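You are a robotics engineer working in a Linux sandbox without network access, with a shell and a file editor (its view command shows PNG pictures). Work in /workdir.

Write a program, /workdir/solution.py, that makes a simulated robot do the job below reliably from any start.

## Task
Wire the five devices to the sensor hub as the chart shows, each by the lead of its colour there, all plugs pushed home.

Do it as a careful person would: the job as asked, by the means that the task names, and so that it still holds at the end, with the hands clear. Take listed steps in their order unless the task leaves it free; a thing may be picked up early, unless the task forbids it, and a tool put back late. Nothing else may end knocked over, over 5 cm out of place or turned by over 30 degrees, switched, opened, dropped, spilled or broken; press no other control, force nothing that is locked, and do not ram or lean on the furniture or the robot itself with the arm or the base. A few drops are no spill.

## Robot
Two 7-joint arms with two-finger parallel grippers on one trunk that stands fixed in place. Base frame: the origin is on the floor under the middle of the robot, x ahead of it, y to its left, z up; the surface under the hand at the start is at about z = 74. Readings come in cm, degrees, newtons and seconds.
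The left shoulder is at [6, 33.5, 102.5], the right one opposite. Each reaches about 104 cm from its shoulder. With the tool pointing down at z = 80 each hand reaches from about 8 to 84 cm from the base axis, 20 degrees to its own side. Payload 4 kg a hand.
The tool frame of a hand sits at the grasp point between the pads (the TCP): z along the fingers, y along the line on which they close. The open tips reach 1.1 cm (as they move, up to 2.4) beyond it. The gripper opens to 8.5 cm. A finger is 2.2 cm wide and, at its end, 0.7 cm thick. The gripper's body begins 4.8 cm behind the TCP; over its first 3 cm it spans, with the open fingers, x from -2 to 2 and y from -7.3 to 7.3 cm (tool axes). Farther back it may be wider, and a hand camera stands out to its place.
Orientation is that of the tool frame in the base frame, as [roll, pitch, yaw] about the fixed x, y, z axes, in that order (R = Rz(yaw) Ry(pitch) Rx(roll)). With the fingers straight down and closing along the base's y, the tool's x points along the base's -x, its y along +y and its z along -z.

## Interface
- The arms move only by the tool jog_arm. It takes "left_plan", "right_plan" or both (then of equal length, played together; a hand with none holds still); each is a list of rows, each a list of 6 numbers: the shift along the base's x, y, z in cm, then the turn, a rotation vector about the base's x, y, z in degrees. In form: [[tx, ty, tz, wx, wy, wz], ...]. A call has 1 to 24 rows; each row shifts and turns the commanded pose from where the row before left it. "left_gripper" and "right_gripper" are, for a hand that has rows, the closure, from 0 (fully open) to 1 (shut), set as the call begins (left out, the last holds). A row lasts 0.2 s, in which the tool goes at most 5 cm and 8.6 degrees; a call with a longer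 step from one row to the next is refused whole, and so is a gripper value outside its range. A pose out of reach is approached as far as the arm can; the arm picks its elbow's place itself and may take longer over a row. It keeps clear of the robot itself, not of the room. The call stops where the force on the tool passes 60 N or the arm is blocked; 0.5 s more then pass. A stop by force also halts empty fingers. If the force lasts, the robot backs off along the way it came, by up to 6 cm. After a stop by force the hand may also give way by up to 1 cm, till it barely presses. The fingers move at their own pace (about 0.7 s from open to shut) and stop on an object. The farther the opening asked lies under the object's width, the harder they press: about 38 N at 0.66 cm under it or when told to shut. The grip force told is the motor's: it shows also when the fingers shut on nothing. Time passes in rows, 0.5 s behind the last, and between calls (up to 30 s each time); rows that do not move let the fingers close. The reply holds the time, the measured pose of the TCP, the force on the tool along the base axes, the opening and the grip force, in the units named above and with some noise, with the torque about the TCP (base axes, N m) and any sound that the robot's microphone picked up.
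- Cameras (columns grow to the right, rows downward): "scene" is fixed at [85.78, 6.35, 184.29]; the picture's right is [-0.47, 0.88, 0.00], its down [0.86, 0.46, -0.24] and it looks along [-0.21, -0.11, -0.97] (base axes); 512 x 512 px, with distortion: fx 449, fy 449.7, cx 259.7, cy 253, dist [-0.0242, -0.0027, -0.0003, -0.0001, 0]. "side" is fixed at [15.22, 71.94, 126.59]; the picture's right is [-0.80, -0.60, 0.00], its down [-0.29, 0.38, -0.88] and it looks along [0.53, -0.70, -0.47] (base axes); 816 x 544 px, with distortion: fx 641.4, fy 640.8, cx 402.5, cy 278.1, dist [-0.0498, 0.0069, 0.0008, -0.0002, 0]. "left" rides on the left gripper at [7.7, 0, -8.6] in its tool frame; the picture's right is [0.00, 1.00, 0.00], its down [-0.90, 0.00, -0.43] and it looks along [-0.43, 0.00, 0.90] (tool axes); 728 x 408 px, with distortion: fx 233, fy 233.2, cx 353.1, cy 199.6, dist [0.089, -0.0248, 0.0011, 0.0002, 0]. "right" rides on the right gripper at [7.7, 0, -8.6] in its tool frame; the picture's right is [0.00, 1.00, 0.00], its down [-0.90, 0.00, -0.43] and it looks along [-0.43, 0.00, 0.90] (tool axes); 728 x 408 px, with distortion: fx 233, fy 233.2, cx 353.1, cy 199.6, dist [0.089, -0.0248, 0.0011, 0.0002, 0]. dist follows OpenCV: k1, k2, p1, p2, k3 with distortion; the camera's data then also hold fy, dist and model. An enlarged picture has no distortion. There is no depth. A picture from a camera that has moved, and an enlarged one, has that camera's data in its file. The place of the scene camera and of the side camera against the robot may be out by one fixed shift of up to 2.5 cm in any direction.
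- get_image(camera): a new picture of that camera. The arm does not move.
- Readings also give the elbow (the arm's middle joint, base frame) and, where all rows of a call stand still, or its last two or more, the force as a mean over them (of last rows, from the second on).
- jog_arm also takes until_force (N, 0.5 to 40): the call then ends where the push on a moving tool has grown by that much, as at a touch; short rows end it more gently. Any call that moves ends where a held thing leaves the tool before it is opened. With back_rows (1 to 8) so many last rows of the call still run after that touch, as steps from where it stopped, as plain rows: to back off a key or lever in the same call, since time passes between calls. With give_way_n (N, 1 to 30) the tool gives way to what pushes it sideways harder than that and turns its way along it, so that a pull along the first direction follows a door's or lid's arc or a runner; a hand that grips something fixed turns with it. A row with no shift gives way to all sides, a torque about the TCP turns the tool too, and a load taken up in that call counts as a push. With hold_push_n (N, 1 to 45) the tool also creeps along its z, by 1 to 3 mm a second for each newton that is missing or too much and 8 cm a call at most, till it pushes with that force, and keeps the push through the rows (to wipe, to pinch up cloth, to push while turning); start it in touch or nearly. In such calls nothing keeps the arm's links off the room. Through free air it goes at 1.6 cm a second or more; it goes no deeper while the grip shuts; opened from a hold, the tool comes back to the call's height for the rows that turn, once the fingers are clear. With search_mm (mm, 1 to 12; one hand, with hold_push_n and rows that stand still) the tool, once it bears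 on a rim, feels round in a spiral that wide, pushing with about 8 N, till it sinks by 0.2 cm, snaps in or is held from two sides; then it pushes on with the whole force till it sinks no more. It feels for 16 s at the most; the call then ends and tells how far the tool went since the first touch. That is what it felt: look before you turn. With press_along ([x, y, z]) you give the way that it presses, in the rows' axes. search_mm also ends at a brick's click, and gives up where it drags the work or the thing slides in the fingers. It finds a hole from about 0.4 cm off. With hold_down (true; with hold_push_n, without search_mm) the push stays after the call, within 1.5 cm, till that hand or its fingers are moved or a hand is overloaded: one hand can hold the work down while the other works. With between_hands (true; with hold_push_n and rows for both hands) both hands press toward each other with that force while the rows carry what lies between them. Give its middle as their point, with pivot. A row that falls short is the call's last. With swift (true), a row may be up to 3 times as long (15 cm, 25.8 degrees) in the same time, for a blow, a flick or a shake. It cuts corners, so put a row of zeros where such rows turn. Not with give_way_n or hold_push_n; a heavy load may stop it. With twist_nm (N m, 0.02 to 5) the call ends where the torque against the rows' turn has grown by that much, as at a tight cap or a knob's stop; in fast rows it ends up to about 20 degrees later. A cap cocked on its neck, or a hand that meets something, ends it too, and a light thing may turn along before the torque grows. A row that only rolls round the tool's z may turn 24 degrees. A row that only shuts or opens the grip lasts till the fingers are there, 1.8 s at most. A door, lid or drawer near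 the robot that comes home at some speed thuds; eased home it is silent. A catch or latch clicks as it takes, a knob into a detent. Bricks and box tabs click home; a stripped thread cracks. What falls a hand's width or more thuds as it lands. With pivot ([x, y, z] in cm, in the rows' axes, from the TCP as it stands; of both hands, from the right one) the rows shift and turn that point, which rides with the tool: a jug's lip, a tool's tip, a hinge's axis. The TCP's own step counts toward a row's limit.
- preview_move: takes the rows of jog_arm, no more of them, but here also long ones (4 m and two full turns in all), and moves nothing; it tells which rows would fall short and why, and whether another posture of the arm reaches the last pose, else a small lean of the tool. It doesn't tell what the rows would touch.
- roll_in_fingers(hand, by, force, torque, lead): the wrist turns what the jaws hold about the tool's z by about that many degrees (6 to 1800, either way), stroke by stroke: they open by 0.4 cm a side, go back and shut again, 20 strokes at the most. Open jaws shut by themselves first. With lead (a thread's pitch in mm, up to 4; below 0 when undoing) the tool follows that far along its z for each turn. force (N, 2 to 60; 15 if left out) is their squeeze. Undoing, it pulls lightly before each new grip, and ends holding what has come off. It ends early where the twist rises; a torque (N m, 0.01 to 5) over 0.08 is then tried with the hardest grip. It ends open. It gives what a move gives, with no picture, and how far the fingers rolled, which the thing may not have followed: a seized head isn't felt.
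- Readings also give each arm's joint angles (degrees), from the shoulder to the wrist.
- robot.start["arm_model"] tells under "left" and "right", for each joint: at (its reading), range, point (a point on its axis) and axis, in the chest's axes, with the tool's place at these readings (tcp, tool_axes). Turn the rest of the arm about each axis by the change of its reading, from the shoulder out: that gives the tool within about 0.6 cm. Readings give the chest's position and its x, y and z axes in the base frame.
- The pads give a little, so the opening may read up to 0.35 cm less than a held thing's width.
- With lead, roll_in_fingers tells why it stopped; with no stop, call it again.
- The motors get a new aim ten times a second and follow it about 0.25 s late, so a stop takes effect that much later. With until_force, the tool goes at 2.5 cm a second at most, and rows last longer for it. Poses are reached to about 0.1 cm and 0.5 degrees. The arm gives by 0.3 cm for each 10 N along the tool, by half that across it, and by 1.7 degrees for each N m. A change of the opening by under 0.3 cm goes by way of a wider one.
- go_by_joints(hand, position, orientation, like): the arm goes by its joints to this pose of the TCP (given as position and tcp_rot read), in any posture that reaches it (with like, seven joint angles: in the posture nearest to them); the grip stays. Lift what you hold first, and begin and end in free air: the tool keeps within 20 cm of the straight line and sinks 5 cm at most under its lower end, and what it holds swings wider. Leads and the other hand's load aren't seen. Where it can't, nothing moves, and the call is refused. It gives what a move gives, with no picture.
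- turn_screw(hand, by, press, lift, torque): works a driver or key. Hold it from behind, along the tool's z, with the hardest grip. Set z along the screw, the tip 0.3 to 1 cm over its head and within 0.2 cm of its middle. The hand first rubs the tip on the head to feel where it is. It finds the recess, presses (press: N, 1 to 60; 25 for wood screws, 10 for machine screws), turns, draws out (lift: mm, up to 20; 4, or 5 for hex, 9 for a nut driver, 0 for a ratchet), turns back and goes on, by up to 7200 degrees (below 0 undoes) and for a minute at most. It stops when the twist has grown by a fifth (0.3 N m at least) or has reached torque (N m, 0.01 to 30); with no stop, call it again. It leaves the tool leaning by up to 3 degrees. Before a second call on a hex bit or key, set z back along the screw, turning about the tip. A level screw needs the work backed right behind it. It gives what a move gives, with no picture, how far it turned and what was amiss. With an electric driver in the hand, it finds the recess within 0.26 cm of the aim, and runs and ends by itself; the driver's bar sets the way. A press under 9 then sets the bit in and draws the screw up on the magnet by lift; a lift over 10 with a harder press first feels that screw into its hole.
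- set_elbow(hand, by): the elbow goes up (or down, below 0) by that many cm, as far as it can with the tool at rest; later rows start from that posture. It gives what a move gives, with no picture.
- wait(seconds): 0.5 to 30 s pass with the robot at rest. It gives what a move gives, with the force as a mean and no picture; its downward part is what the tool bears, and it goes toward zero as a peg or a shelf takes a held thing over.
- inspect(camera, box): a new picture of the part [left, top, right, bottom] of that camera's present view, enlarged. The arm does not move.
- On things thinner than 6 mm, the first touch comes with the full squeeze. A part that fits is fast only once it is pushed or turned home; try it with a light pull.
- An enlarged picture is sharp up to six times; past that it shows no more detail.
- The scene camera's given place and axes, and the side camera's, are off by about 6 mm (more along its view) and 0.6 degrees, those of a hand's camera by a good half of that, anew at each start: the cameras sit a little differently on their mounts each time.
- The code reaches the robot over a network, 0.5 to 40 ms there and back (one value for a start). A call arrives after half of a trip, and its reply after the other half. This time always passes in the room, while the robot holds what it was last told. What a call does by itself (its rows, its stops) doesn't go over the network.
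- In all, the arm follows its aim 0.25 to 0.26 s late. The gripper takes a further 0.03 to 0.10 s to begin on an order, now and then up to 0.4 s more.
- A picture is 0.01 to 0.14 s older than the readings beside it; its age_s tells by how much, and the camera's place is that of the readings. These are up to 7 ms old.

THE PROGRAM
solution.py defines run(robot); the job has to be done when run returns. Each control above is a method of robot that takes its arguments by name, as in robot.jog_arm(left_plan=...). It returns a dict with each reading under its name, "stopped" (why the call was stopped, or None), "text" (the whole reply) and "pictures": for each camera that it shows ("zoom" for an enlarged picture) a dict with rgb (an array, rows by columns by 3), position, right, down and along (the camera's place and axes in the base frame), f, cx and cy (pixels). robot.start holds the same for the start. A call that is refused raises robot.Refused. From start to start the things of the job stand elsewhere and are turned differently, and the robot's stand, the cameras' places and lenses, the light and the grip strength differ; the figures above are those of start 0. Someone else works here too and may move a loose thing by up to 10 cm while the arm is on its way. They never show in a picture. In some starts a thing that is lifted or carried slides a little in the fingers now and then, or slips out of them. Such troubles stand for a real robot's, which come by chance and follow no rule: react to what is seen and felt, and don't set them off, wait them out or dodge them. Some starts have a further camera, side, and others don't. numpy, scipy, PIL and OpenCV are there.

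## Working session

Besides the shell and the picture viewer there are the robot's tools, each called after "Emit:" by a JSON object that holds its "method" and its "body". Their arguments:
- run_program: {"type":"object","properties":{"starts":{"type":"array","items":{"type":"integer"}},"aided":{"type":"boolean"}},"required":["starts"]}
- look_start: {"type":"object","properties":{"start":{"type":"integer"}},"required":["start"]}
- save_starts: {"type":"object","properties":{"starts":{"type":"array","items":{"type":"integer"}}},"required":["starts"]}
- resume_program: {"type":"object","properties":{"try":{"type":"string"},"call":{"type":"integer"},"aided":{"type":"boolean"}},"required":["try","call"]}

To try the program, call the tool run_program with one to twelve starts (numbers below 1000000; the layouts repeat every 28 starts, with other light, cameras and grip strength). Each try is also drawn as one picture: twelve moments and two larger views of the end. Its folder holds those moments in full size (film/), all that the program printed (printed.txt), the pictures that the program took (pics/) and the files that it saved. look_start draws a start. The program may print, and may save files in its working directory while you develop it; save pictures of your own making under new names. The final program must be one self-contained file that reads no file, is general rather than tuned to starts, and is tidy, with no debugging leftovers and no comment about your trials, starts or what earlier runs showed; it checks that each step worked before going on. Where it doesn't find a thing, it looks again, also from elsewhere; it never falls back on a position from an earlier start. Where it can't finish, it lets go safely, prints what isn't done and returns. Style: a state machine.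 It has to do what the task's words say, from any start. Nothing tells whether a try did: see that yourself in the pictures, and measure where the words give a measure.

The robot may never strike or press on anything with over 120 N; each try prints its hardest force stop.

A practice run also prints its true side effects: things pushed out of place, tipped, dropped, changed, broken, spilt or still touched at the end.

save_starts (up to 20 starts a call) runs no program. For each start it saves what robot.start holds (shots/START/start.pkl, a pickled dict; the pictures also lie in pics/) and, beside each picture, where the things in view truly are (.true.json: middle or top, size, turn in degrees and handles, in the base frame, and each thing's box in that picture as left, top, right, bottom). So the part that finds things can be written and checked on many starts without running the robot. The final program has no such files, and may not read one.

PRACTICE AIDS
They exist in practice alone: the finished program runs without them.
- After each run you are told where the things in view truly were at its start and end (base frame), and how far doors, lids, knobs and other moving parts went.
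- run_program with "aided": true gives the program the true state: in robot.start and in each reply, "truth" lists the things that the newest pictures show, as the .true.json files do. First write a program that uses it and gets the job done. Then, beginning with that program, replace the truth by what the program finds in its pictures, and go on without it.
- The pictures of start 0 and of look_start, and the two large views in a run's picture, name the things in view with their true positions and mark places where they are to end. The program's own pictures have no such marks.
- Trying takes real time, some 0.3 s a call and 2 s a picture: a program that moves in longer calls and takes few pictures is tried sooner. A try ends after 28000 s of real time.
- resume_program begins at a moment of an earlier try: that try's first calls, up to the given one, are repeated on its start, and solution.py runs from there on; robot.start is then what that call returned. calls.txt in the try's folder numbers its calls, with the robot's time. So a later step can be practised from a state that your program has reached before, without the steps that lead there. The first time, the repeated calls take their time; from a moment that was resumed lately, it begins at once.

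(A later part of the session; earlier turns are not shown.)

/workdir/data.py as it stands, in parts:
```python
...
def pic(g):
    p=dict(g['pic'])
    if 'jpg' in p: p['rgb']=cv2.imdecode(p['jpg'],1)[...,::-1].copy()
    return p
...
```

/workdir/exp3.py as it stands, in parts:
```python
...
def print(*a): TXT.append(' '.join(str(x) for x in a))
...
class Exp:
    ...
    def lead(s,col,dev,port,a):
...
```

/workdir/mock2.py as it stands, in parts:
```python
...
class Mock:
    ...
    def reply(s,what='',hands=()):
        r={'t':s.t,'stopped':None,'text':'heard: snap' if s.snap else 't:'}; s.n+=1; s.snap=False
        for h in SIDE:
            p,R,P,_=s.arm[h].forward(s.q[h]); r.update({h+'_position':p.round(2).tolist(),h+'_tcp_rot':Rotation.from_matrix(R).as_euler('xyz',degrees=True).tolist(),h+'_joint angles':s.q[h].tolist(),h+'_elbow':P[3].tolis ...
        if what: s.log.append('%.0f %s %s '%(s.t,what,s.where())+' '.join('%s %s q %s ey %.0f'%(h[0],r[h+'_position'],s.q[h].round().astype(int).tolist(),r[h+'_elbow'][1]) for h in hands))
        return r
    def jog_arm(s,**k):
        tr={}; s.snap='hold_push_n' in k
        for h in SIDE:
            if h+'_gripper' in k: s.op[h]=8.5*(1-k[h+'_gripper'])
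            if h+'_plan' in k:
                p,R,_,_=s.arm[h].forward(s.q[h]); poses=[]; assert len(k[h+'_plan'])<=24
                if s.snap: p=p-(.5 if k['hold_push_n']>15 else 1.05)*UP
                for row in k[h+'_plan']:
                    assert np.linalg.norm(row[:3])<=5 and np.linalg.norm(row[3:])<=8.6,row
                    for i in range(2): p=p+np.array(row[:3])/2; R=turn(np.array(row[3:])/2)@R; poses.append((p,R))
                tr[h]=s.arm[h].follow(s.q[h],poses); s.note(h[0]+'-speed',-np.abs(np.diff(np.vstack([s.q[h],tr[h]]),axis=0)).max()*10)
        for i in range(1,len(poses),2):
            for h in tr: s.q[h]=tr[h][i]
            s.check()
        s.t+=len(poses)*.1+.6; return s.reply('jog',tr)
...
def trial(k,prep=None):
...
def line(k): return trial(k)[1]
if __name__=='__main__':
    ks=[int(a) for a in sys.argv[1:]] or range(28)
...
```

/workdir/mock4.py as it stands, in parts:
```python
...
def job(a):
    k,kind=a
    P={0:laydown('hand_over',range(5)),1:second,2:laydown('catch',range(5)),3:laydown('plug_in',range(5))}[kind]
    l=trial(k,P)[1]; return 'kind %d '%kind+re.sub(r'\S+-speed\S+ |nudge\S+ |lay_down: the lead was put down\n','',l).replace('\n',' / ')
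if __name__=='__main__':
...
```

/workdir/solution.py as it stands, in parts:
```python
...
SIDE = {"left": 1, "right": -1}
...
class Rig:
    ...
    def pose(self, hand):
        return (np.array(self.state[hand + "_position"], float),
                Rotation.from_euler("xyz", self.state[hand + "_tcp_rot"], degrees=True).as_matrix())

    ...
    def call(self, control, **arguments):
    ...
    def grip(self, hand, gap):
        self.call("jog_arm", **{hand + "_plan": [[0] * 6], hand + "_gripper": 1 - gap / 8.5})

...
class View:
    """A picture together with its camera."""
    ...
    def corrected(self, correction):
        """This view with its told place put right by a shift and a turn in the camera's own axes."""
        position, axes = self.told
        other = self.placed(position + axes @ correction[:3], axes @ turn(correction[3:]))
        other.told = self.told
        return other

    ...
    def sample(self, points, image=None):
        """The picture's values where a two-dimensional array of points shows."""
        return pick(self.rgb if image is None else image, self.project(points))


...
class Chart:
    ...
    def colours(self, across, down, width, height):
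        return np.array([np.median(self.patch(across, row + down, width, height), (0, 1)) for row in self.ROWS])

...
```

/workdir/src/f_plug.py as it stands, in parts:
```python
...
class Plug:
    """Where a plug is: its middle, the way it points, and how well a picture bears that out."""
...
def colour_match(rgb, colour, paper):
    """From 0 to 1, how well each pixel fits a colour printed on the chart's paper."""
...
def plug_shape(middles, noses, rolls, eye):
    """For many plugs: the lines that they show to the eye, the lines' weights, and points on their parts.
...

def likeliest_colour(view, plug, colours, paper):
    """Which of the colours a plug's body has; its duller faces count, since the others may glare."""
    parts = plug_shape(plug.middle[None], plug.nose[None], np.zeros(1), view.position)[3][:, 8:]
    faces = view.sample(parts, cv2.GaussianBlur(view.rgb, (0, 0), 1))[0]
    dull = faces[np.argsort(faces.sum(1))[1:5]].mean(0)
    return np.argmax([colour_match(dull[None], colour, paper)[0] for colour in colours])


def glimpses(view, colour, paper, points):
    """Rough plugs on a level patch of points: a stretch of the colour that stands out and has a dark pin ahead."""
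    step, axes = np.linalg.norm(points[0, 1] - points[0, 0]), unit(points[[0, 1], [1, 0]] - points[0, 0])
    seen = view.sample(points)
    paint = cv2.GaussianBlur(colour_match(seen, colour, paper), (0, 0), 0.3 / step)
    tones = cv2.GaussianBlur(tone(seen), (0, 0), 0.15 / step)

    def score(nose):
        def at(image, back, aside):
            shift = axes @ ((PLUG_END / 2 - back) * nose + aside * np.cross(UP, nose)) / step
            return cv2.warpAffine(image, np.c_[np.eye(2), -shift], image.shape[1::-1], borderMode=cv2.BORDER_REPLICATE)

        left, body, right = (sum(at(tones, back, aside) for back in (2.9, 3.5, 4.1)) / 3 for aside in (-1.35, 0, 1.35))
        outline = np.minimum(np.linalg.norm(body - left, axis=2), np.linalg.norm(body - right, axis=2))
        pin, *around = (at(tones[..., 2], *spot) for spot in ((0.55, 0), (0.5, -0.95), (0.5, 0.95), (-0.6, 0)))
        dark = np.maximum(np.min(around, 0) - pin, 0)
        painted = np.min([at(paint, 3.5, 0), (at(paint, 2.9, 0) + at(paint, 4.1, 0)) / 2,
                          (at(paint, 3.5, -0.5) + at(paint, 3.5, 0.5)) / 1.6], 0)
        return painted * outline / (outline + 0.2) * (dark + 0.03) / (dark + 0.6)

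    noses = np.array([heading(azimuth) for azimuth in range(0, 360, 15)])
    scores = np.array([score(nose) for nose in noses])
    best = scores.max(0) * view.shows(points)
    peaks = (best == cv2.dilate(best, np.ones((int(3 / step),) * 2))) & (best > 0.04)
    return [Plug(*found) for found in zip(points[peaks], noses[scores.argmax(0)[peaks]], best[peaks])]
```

```bash
cd /workdir && python - <<'E'
s=open('src/f_plug.py').read()
a=s.index('def likeliest_colour'); b=s.index('def glimpses')
s=s[:a]+'''def likeliest_colour(view, plug, colours, paper):
    """Which of the colours a plug's body has; its black pin tells the light, and faces that glare are left out."""
    parts = plug_shape(plug.middle[None], plug.nose[None], np.zeros(1), view.position)[3]
    spots = view.sample(parts, cv2.GaussianBlur(view.rgb, (0, 0), 1))[0] + 0.1
    pin, faces = np.sort(spots[:4].sum(1))[:2].mean(), spots[8:]
    dull = faces[np.argsort(faces.sum(1))[1:5]].mean(0) * 0.7 * colours.sum(1).min() / pin
    return np.argmax([colour_match(dull[None], colour, paper)[0] for colour in colours])


'''+s[b:]
open('src/f_plug.py','w').write(s)
E
cat > faults.py <<'E'


def PREP(job, spy):
    seed = int(round(abs(spy.start['left_position'][0] * 100) + abs(spy.start['right_position'][1] * 100)))
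    kinds = ['aloft', 'dev', 'port', 'late', 'lay']; kinds = kinds[seed % 5:] + kinds[:seed % 5]
    if STATION(seed): kinds[kinds.index('aloft')] = 'station'
    print('faults', kinds); done = set(); count = {}
    def due(kind):
        i = job.leads.index(job.lead)
        if kinds[i] == kind and i not in done: done.add(i); return True
    def drop(hand): job.rig.grip(hand, 3.2); job.rig.call('wait', seconds=1); job.rig.grip(hand, 0)
    measure, plug_in, pass_back = job.measure, job.plug_in, job.pass_back
    def measure2(hand):
        if job.picker:
            high = abs(job.rig.pose(hand)[0][1] - job.board.origin[1]) > 20
            if due('aloft' if high else 'station'): drop(hand)
        return measure(hand)
    def plug_in2():
        device, port = job.lead.ends
        if len(job.grips) == 2:
            if due('dev'): drop(device.hand)
            elif due('port'): drop(port.hand)
        elif due('late'): drop(port.hand)
        return plug_in()
    def pass_back2(held):
        return None if abs(job.rig.pose(job.picker)[0][1] - job.board.origin[1]) < 20 and due('lay') else pass_back(held)
    plug_in2.__name__ = 'plug_in'
    job.measure, job.plug_in, job.pass_back = measure2, plug_in2, pass_back2
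STATION = lambda seed: seed // 5 % 2
E
python - <<'E'
from data import *
NAMES=['grey','black','yellow','green','orange']
R=pickle.load(open('bg.pkl','rb'))
print(sum(NAMES[likeliest_colour(View(pic(r)).corrected(r['cor']),Plug(*r['fit']),*r['colours'])]!=r['true'] for r in R),len(R))
E
cat > mock5.py <<'E'
from mock2 import *
E_=dict(np=np); exec(open('faults.py').read(),E_)
def prep(j,m):
    g=m.jog_arm; last={}
    def jog(**k):
        r=g(**k)
        for h in SIDE:
            if k.get(h+'_gripper')==1 and h in j.grips: m.op[h]=3; r[h+'_opening']=3
        return r
    m.jog_arm=jog; E_['PREP'](j,m)
def job(k): return re.sub(r'\S+-speed\S+ |nudge\S+ ','',trial(k,prep)[1]).replace('\n',' / ')
if __name__=='__main__':
    with Pool(2) as p:
        for l in p.imap(job,[int(k) for k in sys.argv[1:]]): print(l,flush=True)
E
python mock5.py 1 5 27 22; cat src/*.py spy.py faults.py > solution.py
for r in 017_start0 019_start39 019_start46; do grep -B4 "held thing left" runs/$r/log.txt | grep -v "^!!!" | cut -c1-170 | head -5; done
```

```text
0 894
1 [48. -8.] t 485 elb 1 go 14 wall=3.6(pick:909) arms=7.9(catch:982) travelz=15.3(survey:855) cable=12.2(catch:966) faults ['lay', 'aloft', 'dev', 'port', 'late'] / lay_down: the lead was put down / hand_over: the plug has left the right hand / hand_over: the plug has left the right hand / hand_over: the plug has left the right hand / hand_over: the plug has left the right hand / hand_over: the plug has left the right hand / hand_over: the plug has left the right hand / hand_over: the plug has left the right hand / hand_over: the plug has left the right hand / lay_down: the lead was put down / plug_in: the plug has left the left hand / plug_in: the plug has left the left hand / plug_in: the plug has left the left hand / plug_in: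 the plug has left the left hand / plug_in: the plug has left the left hand / plug_in: the plug has left the left hand / plug_in: the plug has left the left hand / plug_in: the plug has left the left hand / lay_down: the lead was put down / plug_in: the plug has left the right hand / plug_in: the plug has left the righ
5 [58.  2.] t 492 elb 5 go 15 wall=0.6(survey:855) arms=7.9(catch:982) travelz=20.6(catch:966) cable=12.2(catch:966) lj6=5.3(plug_in:995) faults ['lay', 'aloft', 'dev', 'port', 'late'] / lay_down: the lead was put down / hand_over: the plug has left the right hand / hand_over: the plug has left the right hand / hand_over: the plug has left the right hand / hand_over: the plug has left the right hand / hand_over: the plug has left the right hand / hand_over: the plug has left the right hand / hand_over: the plug has left the right hand / hand_over: the plug has left the right hand / lay_down: the lead was put down / plug_in: the plug has left the left hand / plug_in: the plug has left the left hand / plug_in: the plug has left the left hand / plug_in: the plug has left the left hand / plug_in: the plug has left the left hand / plug_in: the plug has left the left hand / plug_in: the plug has left the left hand / plug_in: the plug has left the left hand / lay_down: the lead was put down / plug_in: the plug has left the right hand / plug_in: the plug has left the righ
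27 [43. 12.] t 542 elb 11 go 29 wall=1.7(survey:857) arms=7.9(catch:982) travelz=19.7(catch:966) cable=12.2(catch:966) faults ['late', 'lay', 'aloft', 'dev', 'port'] / plug_in: the plug has left the right hand / plug_in: the plug has left the right hand / plug_in: the plug has left the right hand / plug_in: the plug has left the right hand / plug_in: the plug has left the right hand / plug_in: the plug has left the right hand / plug_in: the plug has left the right hand / plug_in: the plug has left the right hand / lay_down: the lead was put down / lay_down: the lead was put down / hand_over: the plug has left the right hand / hand_over: the plug has left the right hand / hand_over: the plug has left the right hand / hand_over: the plug has left the right hand / hand_over: the plug has left the right hand / hand_over: the plug has left the right hand / hand_over: the plug has left the right hand / hand_over: the plug has left the right hand / lay_down: the lead was put down / plug_in: the plug has left the left hand / plug_in: the plug has left t
22 [58. -3.] t 342 elb 2 go 11 wall=-26.7(recover:1079) arms=7.9(catch:982) travelz=19.3(catch:966) rlim6=-68.2(recover:1079) rj2=-51.1(recover:1079) rlim4=-45.4(recover:1079) cable=12.2(catch:966) faults ['station', 'dev', 'port', 'late', 'lay'] / hand_over: the plug has left the left hand / hand_over: the plug has left the left hand / hand_over: the plug has left the left hand / hand_over: the plug has left the left hand / recover: the right hand fell short of its goal / recover: the right hand fell short of its goal / recover: the right hand fell short of its goal / recover: the right hand fell short of its goal / lay_down: the lead was put down / recover: the right hand fell short of its goal / recover: the right hand fell short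 of its goal / recover: the right hand fell short of its goal / recover: the right hand fell short of its goal / plug_in: the plug has left the right hand / plug_in: the plug has left the right hand / plug_in: the plug has left the right hand / plug_in: the plug has left the right hand / plug_in: the plug has left the right hand / plug_in: the plug has left the right hand / plug_in: the plug h
    room 0
42 jog 51.5 pick:896 L [41.46, 29.04, 78.11] op 3.16 q [-16, 38, -31, 122, 39, 30, -48] ey 41 F [1, 0, 0] 
43 jog 53.2 pick:897 L [41.21, 28.97, 76.59] op 3.16 q [-15, 39, -29, 123, 41, 27, -49] ey 40 F [0, 0, 0] 
44 jog 54.4 pick:899>close:1146 L [41.23, 28.96, 76.61] op 1.71 q [-14, 39, -29, 123, 41, 27, -49] ey 40 F [0, 0, 0] 
45 jog 56.4 pick:901 L [45.7, 29.16, 96.13] op 0.00 q [-30, 24, -49, 102, 20, 63, -28] ey 42 F [0, 0, 0] stopped in row 8 (left hand): the held thing left the tool; the c
    room 0
202 jog 324.9 pick:919 R [41.27, -39.01, 78.06] op 3.18 q [-27, 36, -23, 122, 30, 28, -19] ey -44 F [-1, 0, 0] 
203 jog 326.5 pick:920 R [41.27, -39.06, 76.38] op 3.18 q [-26, 38, -22, 123, 33, 25, -21] ey -45 F [1, 1, 0] 
204 jog 327.6 pick:922>close:1175 R [41.27, -39.03, 76.4] op 1.75 q [-26, 38, -22, 123, 33, 25, -22] ey -45 F [0, 0, 0] 
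205 jog 329.8 pick:924 R [46.18, -39.12, 97.83] op 0.00 q [-37, 22, -38, 98, 14, 65, -4] ey -42 F [0, 1, 1] stopped in row 8 (right hand): the held thing left the tool; t
    room 0
31 jog 41.8 pick:919 L [55.14, 35.58, 78.12] op 3.23 q [-19, 47, -26, 96, 27, 44, -21] ey 43 F [0, 0, 0] 
32 jog 43.4 pick:920 L [55.36, 35.57, 76.54] op 3.23 q [-18, 48, -24, 96, 27, 42, -22] ey 43 F [1, 0, -1] 
33 jog 44.3 pick:922>close:1175 L [55.36, 35.55, 76.5] op 1.73 q [-18, 48, -24, 96, 27, 42, -22] ey 43 F [-1, 0, 0] 
34 jog 46.4 pick:924 L [60.19, 35.6, 98.25] op 0.00 q [-19, 38, -32, 70, 20, 77, -13] ey 42 F [0, -1, 0] stopped in row 8 (left hand): the held thing left the tool; the c
```

```bash
cd /workdir && ls -la . src && wc -l src/*.py && cat src/g_job.py
```

```text
.:
total 407156
drwxr-xr-x  8 agent agent      4096 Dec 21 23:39 .
drwxr-xr-x 22 root  root       4096 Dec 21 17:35 ..
-rw-r--r--  1 agent agent     66745 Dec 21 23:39 all.py
-rw-r--r--  1 agent agent       416 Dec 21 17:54 ba0.npy
-rw-r--r--  1 agent agent      2248 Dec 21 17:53 ba0.py
-rw-r--r--  1 agent agent       416 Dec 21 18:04 ba1.npy
-rw-r--r--  1 agent agent      1870 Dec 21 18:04 ba1.py
-rw-r--r--  1 agent agent      2682 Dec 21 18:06 base.py
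-rw-r--r--  1 agent agent 100532647 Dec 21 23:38 bg.pkl
-rw-r--r--  1 agent agent      2072 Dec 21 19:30 cal012.pkl
-rw-r--r--  1 agent agent      3557 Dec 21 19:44 col012.pkl
-rw-r--r--  1 agent agent      1431 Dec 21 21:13 data.py
-rw-r--r--  1 agent agent      1081 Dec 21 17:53 dev.py
-rw-r--r--  1 agent agent      6753 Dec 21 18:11 exp1.py
-rw-r--r--  1 agent agent      8098 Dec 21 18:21 exp2.py
-rw-r--r--  1 agent agent      8942 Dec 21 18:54 exp3.py
-rw-r--r--  1 agent agent       756 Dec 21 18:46 exp4.py
-rw-r--r--  1 agent agent      1403 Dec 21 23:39 faults.py
-rw-r--r--  1 agent agent     21152 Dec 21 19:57 find.npy
-rw-r--r--  1 agent agent      1024 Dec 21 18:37 hubs.npy
-rw-r--r--  1 agent agent      2456 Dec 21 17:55 kin.py
-rw-r--r--  1 agent agent     20632 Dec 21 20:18 m1.txt
-rw-r--r--  1 agent agent      5429 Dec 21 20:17 m2.txt
-rw-r--r--  1 agent agent     21753 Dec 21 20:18 m3.txt
-rw-r--r--  1 agent agent      1184 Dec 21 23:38 m4.txt
-rw-r--r--  1 agent agent      2640 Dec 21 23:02 mkres.py
-rw-r--r--  1 agent agent      1420 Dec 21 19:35 mkset.py
-rw-r--r--  1 agent agent      4645 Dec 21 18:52 mock.py
-rw-r--r--  1 agent agent      6452 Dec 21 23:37 mock2.py
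-rw-r--r--  1 agent agent      1293 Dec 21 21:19 mock3.py
-rw-r--r--  1 agent agent      1014 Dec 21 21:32 mock4.py
-rw-r--r--  1 agent agent       528 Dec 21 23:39 mock5.py
-rw-r--r--  1 agent agent       836 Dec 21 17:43 montage.py
-rw-r--r--  1 agent agent     20219 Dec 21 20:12 pick.txt
drwxr-xr-x  2 agent agent      4096 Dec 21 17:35 pics
-rw-r--r--  1 agent agent      1161 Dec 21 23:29 r1.py
drwxr-xr-x 65 agent agent      4096 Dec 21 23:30 runs
-rw-r--r--  1 agent agent 315813340 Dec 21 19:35 samples.pkl
drwxr-xr-x 34 agent agent      4096 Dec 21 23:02 shots
-rw-r--r--  1 agent agent     68797 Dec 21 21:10 sol_017.py
-rw-r--r--  1 agent agent     72547 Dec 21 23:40 solution.py
-rw-r--r--  1 agent agent      4399 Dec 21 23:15 spy.py
drwxr-xr-x  2 agent agent      4096 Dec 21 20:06 src
-rw-r--r--  1 agent agent      1687 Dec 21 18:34 srs.py
drwxr-xr-x  3 agent agent      4096 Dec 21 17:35 start0
-rw-r--r--  1 agent agent      1659 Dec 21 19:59 t.py
-rw-r--r--  1 agent agent       706 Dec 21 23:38 t_bg.py
-rw-r--r--  1 agent agent      1269 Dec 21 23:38 t_bg2.py
-rw-r--r--  1 agent agent      3457 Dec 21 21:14 t_blob.py
-rw-r--r--  1 agent agent       840 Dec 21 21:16 t_blob2.py
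-rw-r--r--  1 agent agent       773 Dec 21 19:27 t_cal.py
-rw-r--r--  1 agent agent      1216 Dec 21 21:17 t_cand.py
-rw-r--r--  1 agent agent       607 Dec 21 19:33 t_chart.py
-rw-r--r--  1 agent agent      1396 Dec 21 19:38 t_dim.py
-rw-r--r--  1 agent agent      1385 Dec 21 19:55 t_find.py
-rw-r--r--  1 agent agent      1501 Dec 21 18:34 t_hub.py
-rw-r--r--  1 agent agent      1097 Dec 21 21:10 t_ins.py
-rw-r--r--  1 agent agent      1036 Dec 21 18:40 t_null.py
-rw-r--r--  1 agent agent       910 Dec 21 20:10 t_pick.py
-rw-r--r--  1 agent agent      2936 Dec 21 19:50 t_plug.py
-rw-r--r--  1 agent agent      1370 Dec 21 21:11 t_pred.py
-rw-r--r--  1 agent agent       752 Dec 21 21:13 t_pres.py
-rw-r--r--  1 agent agent       583 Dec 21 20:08 t_rest.py
-rw-r--r--  1 agent agent       857 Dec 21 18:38 t_station.py
drwxr-xr-x  2 agent agent      4096 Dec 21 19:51 v

src:
total 96
drwxr-xr-x 2 agent agent  4096 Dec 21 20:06 .
drwxr-xr-x 8 agent agent  4096 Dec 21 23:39 ..
-rw-r--r-- 1 agent agent  4124 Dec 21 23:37 a_head.py
-rw-r--r-- 1 agent agent 12652 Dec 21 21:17 b_arm.py
-rw-r--r-- 1 agent agent  4842 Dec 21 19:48 c_view.py
-rw-r--r-- 1 agent agent  4555 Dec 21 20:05 d_board.py
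-rw-r--r-- 1 agent agent  4940 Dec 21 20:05 e_chart.py
-rw-r--r-- 1 agent agent  8807 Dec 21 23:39 f_plug.py
-rw-r--r-- 1 agent agent 26825 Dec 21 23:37 g_job.py
  107 src/a_head.py
  244 src/b_arm.py
   99 src/c_view.py
   87 src/d_board.py
   87 src/e_chart.py
  156 src/f_plug.py
  509 src/g_job.py
 1289 total


# ---------------------------------------------------------------- the job

# One end of a lead: its socket's ring, the hand that plugs it in, the azimuth that this hand faces,
# and the azimuth of the socket's open side, away from the other leads.
End = namedtuple("End", "ring hand azimuth open_side")


class Lead:
    """One row of the chart: the lead of its colour, from a device to a port."""

    def __init__(self, row, device, port, board):
        self.row, self.port, self.setbacks, self.tried = row, port, 0, []
        self.y = RINGS[5 + device, 1]
        hand = "left" if self.y > RINGS[port, 1] else "right"
        side = SIDE[hand]
        shoulder = [SHOULDER[0], -side * SHOULDER[1]]
        azimuths = board.yaw + side * np.arange(10, -21, -5)
        roomy = [a for a in azimuths if np.linalg.norm((board.rings[port] - 18.5 * heading(a))[:2] - shoulder) > 31]
        to_device, to_port = board.yaw - side * (20 if abs(self.y) > 15 else 35), (roomy or azimuths[-1:])[0]
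        self.ends = End(5 + device, hand, to_device, to_device + 90 * side), End(port, OTHER[hand], to_port, to_port + 180)


class Job:
    """The state machine: each state is a method that does one step and gives the next state."""

    SETBACKS_PER_LEAD, SETBACKS_IN_ALL = 8, 25

    def __init__(self, robot):
        self.rig = Rig(robot)
        self.board = self.chart = self.lead = self.target = None
        self.leads, self.colours = [], {}
        self.grips = {}          # for each hand that holds a plug, that plug in the tool's frame
        self.picker = None       # the hand that holds its plug by the collar
        self.filled = set()      # the rings whose plugs are home
        self.setbacks = self.checks = 0

    def run(self):
        state = self.survey
        while state:
            try:
                state = state()
            except Setback as setback:
                print(f"{state.__name__}: {setback}")
                self.setbacks += 1
                if self.lead:
                    self.lead.setbacks += 1
                state = self.recover if self.setbacks < self.SETBACKS_IN_ALL + 3 else None
        self.report()

    def report(self):
        for hand in list(self.grips):
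            self.release(hand)
        if not self.leads:
            print("Not done: the board and the chart could not be made out, so nothing is wired.")
        for lead in self.leads:
            if self.open_ends(lead):
                print(f"Not done: the lead of the chart's row {lead.row + 1}, to port {lead.port + 1}, is not home.")

    # ------------------------------------------------------------ states

    def survey(self):
        """Find the board, calibrate both hand cameras on its sockets and read the chart."""
        rig, stray = self.rig, 3 * heading(120 * self.setbacks) * (self.setbacks > 0)
        board = next(filter(None, (find_hub(rig.look(hand)) for hand in SIDE)), None)
        if not board:
            rig.reach({hand: (np.array([50, 16 * side, 108]) + 2 * stray, aim(0, 5)) for hand, side in SIDE.items()})
            raise Setback("the hub was not found")
        rig.wall = board.at(0, WALL_Y, 0)[1]
        middle, views = board.origin * [1, 0.5, 1] + [3, 1, 0] + stray, []
        for hand, side in SIDE.items():
            joints = rig.joints(hand)
            if joints[2] > 0 or joints[6] < 0 or rig.arm[hand].strain(joints[None], rig.wall) > 0:
                rig.travel(hand, np.array([52, board.origin[1] + 22 * side, 106]), aim(10 * side, 0))
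        for out, height, azimuth, tilt, roll in ((12, 22, 5, 0, 0), (13, 14, 15, 0, 30), (14, 14, 25, 15, 0)):
            rig.move({hand: (middle + [0, side * out, height], turn([-side * roll, 0, 0]) @ aim(side * azimuth, tilt))
                      for hand, side in SIDE.items()}, gap=8.5)
            views += [(hand, view) for hand in SIDE for view in (rig.look(hand), rig.zoom(hand, board.rings[:5], 2)) if view]
        board, rig.correction = calibrate(board, views)
        rig.move({hand: (np.array([max(middle[0] + 5, 57), middle[1] + 12 * side, 106]), aim(0, 44))
                  for hand, side in SIDE.items()})
        mismatch = 0
        for hand in SIDE:
            corners = [board.at(x, y, z) for x, z in ((18, -4), (33, 21)) for y in (-22, 22)]
            self.chart = Chart(rig.zoom(hand, corners, 3) or rig.look(hand))
            self.colours[hand] = self.chart.lead_colours()
            wide, close = [view.corrected(rig.correction[hand]) for seen_by, view in views if seen_by == hand][:2]
            mismatch = mismatch + self.chart.mismatch(board, wide, close) / 2
        devices, ports = assign(mismatch[0], 0.45), assign(mismatch[1], 0.35)
        self.board = board
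        self.leads = sorted((Lead(row, devices[row], ports[row], board) for row in range(5)),
                            key=lambda lead: (abs(lead.y), lead.y if abs(lead.y) < 15 else -lead.y))
        return self.choose

    def choose(self):
        """Decide what comes next, from what is plugged in and what the hands hold."""
        if self.grips:
            if self.worn_out(self.lead):
                return self.lay_down
            if self.picker:
                return self.hand_over
            return self.plug_in if len(self.grips) == len(self.open_ends(self.lead)) else self.catch
        self.lead = next((lead for lead in self.leads if self.open_ends(lead) and not self.worn_out(lead)), None)
        if not self.lead or self.rig.heard("pop"):
            return self.check
        return self.seek if len(self.open_ends(self.lead)) == 2 else self.unplug

    def seek(self):
        """Look for a plug of the lead that can be picked up, from one place after another."""
        for x, y, z, tilt in ((2, 30, 24, 0), (0, 12, 24, 0), (6, 30, 26, 20), (-3, 22, 20, 0)):
            self.rig.reach({hand: (self.board.at(x, side * y, z), aim(25 * side, tilt)) for hand, side in SIDE.items()}, gap=8.5)
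            for hand, guess in self.candidates()[:5]:
                self.lead.tried.append(guess.middle)
                plug = self.sight(hand, guess, [1.2, 1.2, 1.5, 180, 20], np.cross(UP, guess.nose), least=0.55, sure=True)
                plug = plug and self.settled(plug, hand)
                for picker in (hand, OTHER[hand]) if plug and self.room(plug) is not None else ():
                    if all(self.rig.arm[picker].posture(*pose, 42, self.rig.wall) is not None
                           for pose in (collar_grip(plug), high_above(plug))):
                        self.target = picker, plug
                        return self.pick
        raise Setback("no plug of the lead was found within reach")

    def pick(self):
        """Grip the plug across its collar and lift the lead off the bench."""
        rig, (hand, plug) = self.rig, self.target
        self.rest(OTHER[hand])
        rig.grip(hand, PICK_GAP)
        rig.travel(hand, *high_above(plug), 42)
        rig.move({hand: collar_grip(plug, 9)})
        plug = self.lying(hand, plug, 2.5)
        for _ in range(3):
            rig.move({hand: collar_grip(plug, 3)})
            plug = self.lying(hand, plug, 1.2)
            aside = self.room(plug)
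            if not aside:
                break
            plug = self.nudge(hand, plug, aside)
        if aside != 0:
            raise Setback("the fingers have no room round the plug")
        rig.move({hand: collar_grip(plug, 1.6)}, speed=1.5)
        if not rig.move({hand: collar_grip(plug)}, speed=0.4, touch=8):
            rig.shift(hand, 0.15 * UP)
        self.close(hand, plug)
        self.picker = hand
        rig.shift(hand, 22 * UP - 5 * plug.nose * [1, 1, 0], ease=1)
        return self.choose

    def hand_over(self):
        """Offer the plug nose down to the other hand, which takes it by the body."""
        rig, giver = self.rig, self.picker
        taker, side = OTHER[giver], SIDE[giver]
        offered, forward, fingers = self.station(giver)
        rig.move({giver: self.aloft(giver)}, speed=3, ease=4)
        if self.pass_back(self.measure(giver)) is None:
            return self.lay_down
        position, axes = leaning_grip(offered, forward, PASS_BACK)
        rig.grip(taker, 4)
        rig.travel(taker, position - 5 * axes[:, 2] - [0, 12 * side, 0], axes, 42)
        rig.move({giver: self.holding(giver, offered, np.cross(offered.nose, fingers))}, speed=3, ease=4)
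        back = self.pass_back(self.measure(giver))
        if back is None:
            return self.lay_down
        plug = self.grips[giver].carried(*rig.pose(giver))
        self.approach(taker, plug, forward, back, 5, gap=4)
        seen = self.sight(taker, plug, [0.6, 0.6, 0.6, 3, 3], least=0.4)
        plug = Plug((plug.middle + seen.middle) / 2, plug.nose) if seen else plug
        self.approach(taker, plug, forward, back, 1.7, gap=3, speed=2)
        self.approach(taker, plug, forward, back, 0, speed=1)
        self.close(taker, plug)
        self.release(giver)
        rig.shift(giver, -6 * rig.pose(giver)[1][:, 2])
        return self.choose

    def catch(self):
        """Hold the lead up by one plug and take the hanging one with the free hand."""
        rig, (holder,) = self.rig, self.grips
        hand, side = OTHER[holder], -SIDE[holder]
        top, forward, _ = self.station(hand)
        goal = self.holding(holder, top, np.cross(forward, top.nose))
        if np.linalg.norm(goal[0] - rig.pose(holder)[0]) > 3:
            self.rest(hand)
            rig.shift(holder, max(112 - rig.pose(holder)[0][2], 0) * UP, speed=2, ease=2)
            rig.reach({holder: goal}, speed=2, ease=4)
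        rig.grip(hand, 6)
        rig.travel(hand, np.array([51, top.at(0)[1] + 10 * side, 103]), aim(-15 * side, LEAN - 5), 47)
        guess, forward = Plug(top.at(0) + [5.6, -5.6 * side, -22.8], -UP), heading(-25 * side)
        plug = self.sight(hand, guess, [1.5, 3, 3, 12, 12])
        for shift in ([0, 0, 0], [-4, 4 * side, -3], [6, 4 * side, 0]):
            if not plug:
                rig.shift(hand, np.array(shift))
                plug = self.sight(hand, Plug(top.at(0) + [2, -2 * side, -24], -UP), [6, 10, 9, 25, 25], sure=True)
        if not plug:
            self.measure(holder)
            raise Setback("the hanging plug was not seen")
        self.approach(hand, plug, forward, GRIP_BACK, 7, level=True, speed=3.5)
        plug = self.calm(hand, plug)
        self.approach(hand, plug, forward, GRIP_BACK, 0, gap=5, speed=1.5)
        plug = self.sight(hand, plug, [1, 1.5, 1.5, 10, 10]) or plug
        self.approach(hand, plug, forward, GRIP_BACK, 0, speed=1)
< truncated lines 290-316 >
        """Take the plugged end of a lead whose other end has got away, to begin it anew."""
        rig, (end,) = self.rig, [end for end in self.lead.ends if end.ring in self.filled]
        plug, forward = self.seated(end), heading(end.azimuth)
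        self.rest(OTHER[end.hand])
        position, axes = leaning_grip(plug, forward, GRIP_BACK)
        rig.reach({end.hand: (position - 8 * axes[:, 2] + 9 * UP, axes)}, gap=3)
        self.approach(end.hand, plug, forward, GRIP_BACK, 6)
        if not self.sight(end.hand, plug, [1, 0.5, 0.5, 5, 5], least=0.4) and self.is_empty(end.hand, end):
            self.filled.discard(end.ring)
            raise Setback("the plugged end has come out too")
        self.approach(end.hand, plug, forward, GRIP_BACK, 0, speed=1.5)
        self.close(end.hand, plug)
        self.filled.discard(end.ring)
        rig.shift(end.hand, 4 * UP, speed=0.7)
        rig.heard("pop")
        return self.choose

    def lay_down(self):
        """Put the lead back on the bench beside the board."""
        rig, board = self.rig, self.board
        hand, *others = sorted(self.grips, key=lambda hand: -rig.pose(hand)[0][2])
        for other in others:
            self.release(other)
        if len(self.open_ends(self.lead)) == 2:
            x, y, _ = board.at(0, 34 * SIDE[hand], 0)
            axes = aim(180, 0) if self.picker else aim(20 * SIDE[hand], 5)
            if self.picker:
                rig.move({hand: self.aloft(hand)}, speed=3, ease=4)
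            else:
                rig.shift(hand, max(112 - rig.pose(hand)[0][2], 0) * UP, speed=2)
                rig.reach({hand: (np.array([50, y, 112]), axes)}, speed=3, ease=3)
            rig.move({hand: (np.array([min(x + 10, 58), y, 102]), axes)}, speed=2.5, ease=3)
            rig.move({hand: (np.array([x - 5, y, TABLE_Z + 7]), axes)}, speed=2.5)
            rig.shift(hand, -4.3 * UP, speed=0.5, touch=4)
        self.release(hand)
        raise Setback("the lead was put down")

    def check(self):
        """Look at every plug that should be home, and note the ones that have come out."""
        unseen = [(lead, end) for lead in self.leads for end in lead.ends if end.ring in self.filled]
        empty, self.checks = set(), self.checks + 1
        for x, y, z, azimuth, tilt in ((-1, 20, 21, 15, 20), (6, 13, 21, 0, 35), (12, 25, 21, 0, 0)):
            if unseen:
                self.rig.reach({hand: (self.board.at(x, side * y, z), aim(-side * azimuth, tilt))
                                for hand, side in SIDE.items()}, gap=8.5)
            for lead, end in list(unseen):
                home = self.seated(end)
                for hand in sorted(SIDE, key=lambda hand: -SIDE[hand] * RINGS[end.ring, 1]):
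                    plug = self.sight(hand, home, [1.5, 0.3, 0.3, 5, 5], least=0.42, lead=lead)
                    if plug and abs(plug.middle[2] - home.middle[2]) < 0.65:
                        unseen.remove((lead, end))
                        break
                    if plug and plug.score > 0.55 or self.is_empty(hand, end):
                        empty.add(end)
        lost = {end.ring for _, end in unseen if end in empty}
        self.filled -= lost
        self.rig.heard("pop")
        for lead, end in unseen:
            print(f"check: a plug of row {lead.row + 1} " + ("has come out" if end in empty else "snapped in but is hidden"))
        return self.choose if (lost or self.lead) and self.checks < 8 else None

    def recover(self):
        """Find out what the hands still hold and draw them clear of the board."""
        rig = self.rig
        rig.call("wait", seconds=0.5)
        for hand in SIDE:
            if not self.holds(hand) and rig.opening(hand) < 2.4:
                self.release(hand, 2.8)
        for hand in SIDE:
            position, axes = rig.pose(hand)
            if hand not in self.grips and not 98 < position[2] < 108:
                rig.shift(hand, -5 * axes[:, 2], speed=2.5)
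                rig.shift(hand, max(99 - rig.pose(hand)[0][2], 0) * UP)
            elif hand in self.grips and position[2] < 94:
                rig.shift(hand, (20 if self.picker else 5) * UP, speed=2.5)
        if self.leads:
            return self.choose
        return self.survey if self.setbacks < 5 else None

    # ------------------------------------------------------------ seeing

    def sight(self, hand, guess, reach, side=None, least=0.45, sure=False, lead=None):
        """The lead's plug near a guess, or None; sure also rules out the other leads' colours."""
        row, (colours, paper) = (lead or self.lead).row, self.colours[hand]
        view = self.rig.zoom(hand, [guess.at(0), guess.at(PLUG_END)], 1.2 + max(reach[:2]) + reach[3] / 70)
        if not view:
            return None
        side = np.cross(guess.nose, guess.middle - view.position) if side is None else side
        plug = fit_plug(view, colours[row], paper, guess, reach, side)
        return plug if plug.score >= least and (not sure or likeliest_colour(view, plug, colours, paper) == row) else None

    def candidates(self):
        """Where each hand's camera shows something like the lead's plug, the most promising first."""
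        board, found = self.board, []
        for hand, side in SIDE.items():
            view, (colours, paper) = self.rig.look(hand), self.colours[hand]
            points = grid(board.at(TABLE_EDGE_X + 25, 28 * side, 0.75 - HUB_HEIGHT), *board.axes.T[:2], 50, 64, 0.2)
            for plug in glimpses(view, colours[self.lead.row], paper, points):
                back = view.position - plug.middle
                ray = plug.middle + np.arange(8, -0.1, -0.25)[:, None] * back / back[2]
                plug.middle = ray[np.argmax(ray[:, 2] < board.top(ray, [PLATE, *BLOCKS], 0) + 0.8)]
                distance = np.linalg.norm(plug.middle[:2] - [SHOULDER[0], side * SHOULDER[1]])
                doubts = [(ray[:, 2] < np.maximum(board.top(ray, BLOCKS, 0.5), self.chart.top(ray))).any(),
                          0.6 * (view.project(plug.middle)[1] > view.centre[1] + 0.1 * view.fy),
                          0.5 * sum(np.linalg.norm(plug.middle - place) < 3 for place in self.lead.tried),
                          max(distance - 58, 0) / 15]
                found += [(sum(doubts) - np.log(plug.score), hand, plug)] if distance < 74 else []
        return [entry[1:] for entry in sorted(found, key=lambda entry: entry[0])]

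    def settled(self, plug, hand):
        """The plug moved along the line of sight on to what it lies on, unless it is clearly above that."""
        ray = plug.middle - self.rig.camera(hand).position
        above = plug.middle[2] - self.board.top(plug.middle, [PLATE, *BLOCKS], -0.3) - 0.75
        if above > 0.025 * np.linalg.norm(ray):
            return plug
        nose = plug.nose * [1, 1, 0] if abs(plug.nose[2]) < 0.12 else plug.nose
        return Plug(plug.middle - above * ray / ray[2], nose, plug.score)

    def lying(self, hand, guess, reach):
        plug = self.sight(hand, guess, [reach, reach, reach, 35, 20], least=0.5, sure=True)
        if not plug:
            raise Setback("the plug is not where it was seen")
        return self.settled(plug, hand)

    def calm(self, hand, plug):
        """The hanging plug, once it has stopped swinging."""
        last = None
        for _ in range(8):
            seen = self.sight(hand, plug, [1.5, 2.5, 3, 15, 15])
            if seen and last and np.linalg.norm(seen.middle - last.middle) < 0.4:
                return Plug((seen.middle + last.middle) / 2, seen.nose + last.nose)
            if last or not seen:
                self.rig.call("wait", seconds=2.4)
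            last, plug = seen, Plug(((seen or plug).middle + plug.middle) / 2, -UP)
        raise Setback("the hanging plug did not come to rest")

    def measure(self, hand):
        """How the plug sits in the fingers now."""
        if not self.holds(hand):
            raise Setback(f"the plug has left the {hand} hand")
        pose = self.rig.pose(hand)
        guess, closing = self.grips[hand].carried(*pose), pose[1][:, 1]
        plug = self.sight(hand, guess, [0.8, 0.3, 1, 3, 10], closing, least=0.42)
        if not plug or plug.score < 0.57:
            plug = self.sight(hand, guess, [2.5, 0.3, 3, 3, 40], closing, least=plug.score if plug else 0.45) or plug
        if not plug:
            raise Setback(f"the plug in the {hand} hand was not seen")
        plug = plug.relative(*pose)
        self.grips[hand] = Plug(plug.middle * [1, 0, 1], plug.nose * [1, 0, 1])
        return self.grips[hand]

    def seated(self, end):
        return Plug(self.board.rings[end.ring] + (PLUG_END / 2 - HOME_DEPTH) * UP, -UP)

    def is_empty(self, hand, end):
        ring = self.board.rings[end.ring]
        view = self.rig.zoom(hand, ring, 2.5)
        return bool(view) and spot_hole(view, ring, 0.3) is not None

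    # ------------------------------------------------------------ handling

    def open_ends(self, lead):
        return [end for end in lead.ends if end.ring not in self.filled]

    def worn_out(self, lead):
        return lead.setbacks >= self.SETBACKS_PER_LEAD or self.setbacks >= self.SETBACKS_IN_ALL

    def holds(self, hand):
        return hand in self.grips and 1.25 < self.rig.opening(hand) < 1.9

    def close(self, hand, plug):
        self.rig.grip(hand, 0)
        self.grips[hand] = plug.relative(*self.rig.pose(hand))
        if not self.holds(hand):
            raise Setback(f"the {hand} hand missed the plug")

    def release(self, hand, gap=PICK_GAP):
        self.grips.pop(hand, None)
        self.picker = None if self.picker == hand else self.picker
        self.rig.grip(hand, gap)

    def rest(self, hand):
        self.rig.reach({hand: (self.board.at(2, 30 * SIDE[hand], 24), aim(25 * SIDE[hand], 0))})

    def room(self, plug):
        """How far a lying plug has to be pushed aside for the fingers to get round it; None if that is no help."""
        position, axes = collar_grip(plug)
        standing = [(x - 1, x + 1, y, 1, z + 6) for x, y, z in RINGS[sorted(self.filled)]]

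        def clear(shift):
            corners = position + shift + GRIPPER @ axes.T
            below = np.maximum(self.board.top(corners, [PLATE, *BLOCKS, *standing], 0.3), self.chart.top(corners))
            return (corners[:, 2] > below - 0.15).all() and corners[:, 1].min() > self.rig.wall + 0.5

        shifts = (0, 0.6, -0.6, 1.2, -1.2, 1.8, -1.8, 2.4, -2.4) if clear(0.7 * UP) else ()
        return next((aside for aside in shifts if clear(aside * axes[:, 1])), None)

    def nudge(self, hand, plug, aside):
        """Push a plug away from the plate's edge with one finger, which stays just above the plate."""
        position, axes = collar_grip(plug, 0.7)
        self.rig.move({hand: (position - 1.4 * plug.nose, axes)}, speed=0.5, touch=8)
        self.rig.shift(hand, (aside + 1.4 * np.sign(aside)) * axes[:, 1], speed=0.5, touch=10)
        self.rig.shift(hand, 2 * UP)
        return Plug(plug.middle + (aside + 0.5 * np.sign(aside)) * axes[:, 1], plug.nose)

    def aloft(self, hand):
        """The pose beside the board in which a lead that is held by the collar hangs free."""
        side = SIDE[hand]
        return np.array([50, self.board.origin[1] + 30 * side, 119]), turn([-20 * side, 0, 0]) @ aim(180, 0)

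    def station(self, giver):
        """Where the plug is handed over, the way that the taker faces, and that of the giver's fingers."""
        level = aim(-85 * SIDE[giver], 70)
        forward = SIDE[giver] * level[:, 1]
        nose = np.cos(np.radians(20)) * level[:, 0] - np.sin(np.radians(20)) * forward
        tip = np.array([47, 0.7 * self.board.origin[1] + 0.75, 118])
        return Plug(tip - PLUG_END / 2 * nose, nose), forward, level[:, 2]

    def holding(self, hand, plug, closing):
        """The tool's pose that brings the held plug to a place, with the fingers closing along a direction."""
        held = self.grips[hand]
        axes = tool_axes(plug.nose, closing) @ tool_axes(held.nose, np.array([0, 1, 0])).T
        return plug.middle - axes @ held.middle, axes

    @staticmethod
    def pass_back(held):
        """How far behind its tip the taker can grip a plug that is held by the collar; None if nowhere."""
        back = max((1.1 - held.at(0)[0]) / abs(held.nose[0]) + 3.05, PASS_BACK)
        return back if back < 6.1 and abs(held.nose[2]) < 0.45 else None

    def approach(self, hand, plug, forward, back, distance, level=False, **options):
        """Bring the open fingers within a distance of their place on a plug, along themselves or square to it."""
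        position, axes = leaning_grip(plug, forward, back)
        way = square_to(forward, plug.nose) if level else axes[:, 2]
        self.rig.move({hand: (position - distance * way, axes)}, **options)

    def hover(self, end, height, aside=0.0, **options):
        """Bring the held plug's tip over its socket, or so far towards its open side."""
        middle = self.board.rings[end.ring] + (height + PLUG_END / 2) * UP + aside * heading(end.open_side)
        self.rig.move({end.hand: self.holding(end.hand, Plug(middle, -UP), heading(end.azimuth + 90))}, **options)

    def depth(self, end):
        return self.board.rings[end.ring, 2] - self.grips[end.hand].carried(*self.rig.pose(end.hand)).at(0)[2]

    def insert(self, end):
        """Put the plug into its socket, feeling for the hole if it meets the rim, and push until it snaps.

        The plug comes in from the side, so that a cable over the socket is pushed away and not pinched.
        """
        for attempt, aside in enumerate((3, -3, 3, -3)):
            self.hover(end, 2.5, aside, speed=3)
            if not self.well_held(end.hand):
                return False
            self.hover(end, 0.4, aside, speed=1)
            if attempt:
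                self.hover(end, 0.3, -0.8 * aside, speed=1)
            self.hover(end, 0.6, speed=1)
            if not self.well_held(end.hand):
                return False
            self.hover(end, 0.3, speed=1)
            self.rig.heard("snap")
            if self.push(end, 10) < ENTERED:
                self.push(end, 10, search_mm=4 + attempt)
            if self.depth(end) > ENTERED and self.push(end, 20) > 0.9 and self.rig.heard("snap"):
                return True
            self.rig.shift(end.hand, 5 * UP, speed=0.7)
        return False

    def well_held(self, hand):
        held = self.measure(hand)
        return 0.3 < held.nose[0] < 0.82 and held.at(0) @ held.nose > 4

    def push(self, end, force, **options):
        """Press the held plug down with a force; gives its depth in the socket."""
        self.rig.call("jog_arm", **{end.hand + "_plan": [[0] * 6] * 6}, hold_push_n=force, press_along=[0, 0, -1], **options)
        if not self.holds(end.hand):
            raise Setback("the plug has left the fingers")
        return self.depth(end)


def run(robot):
    Job(robot).run()
```

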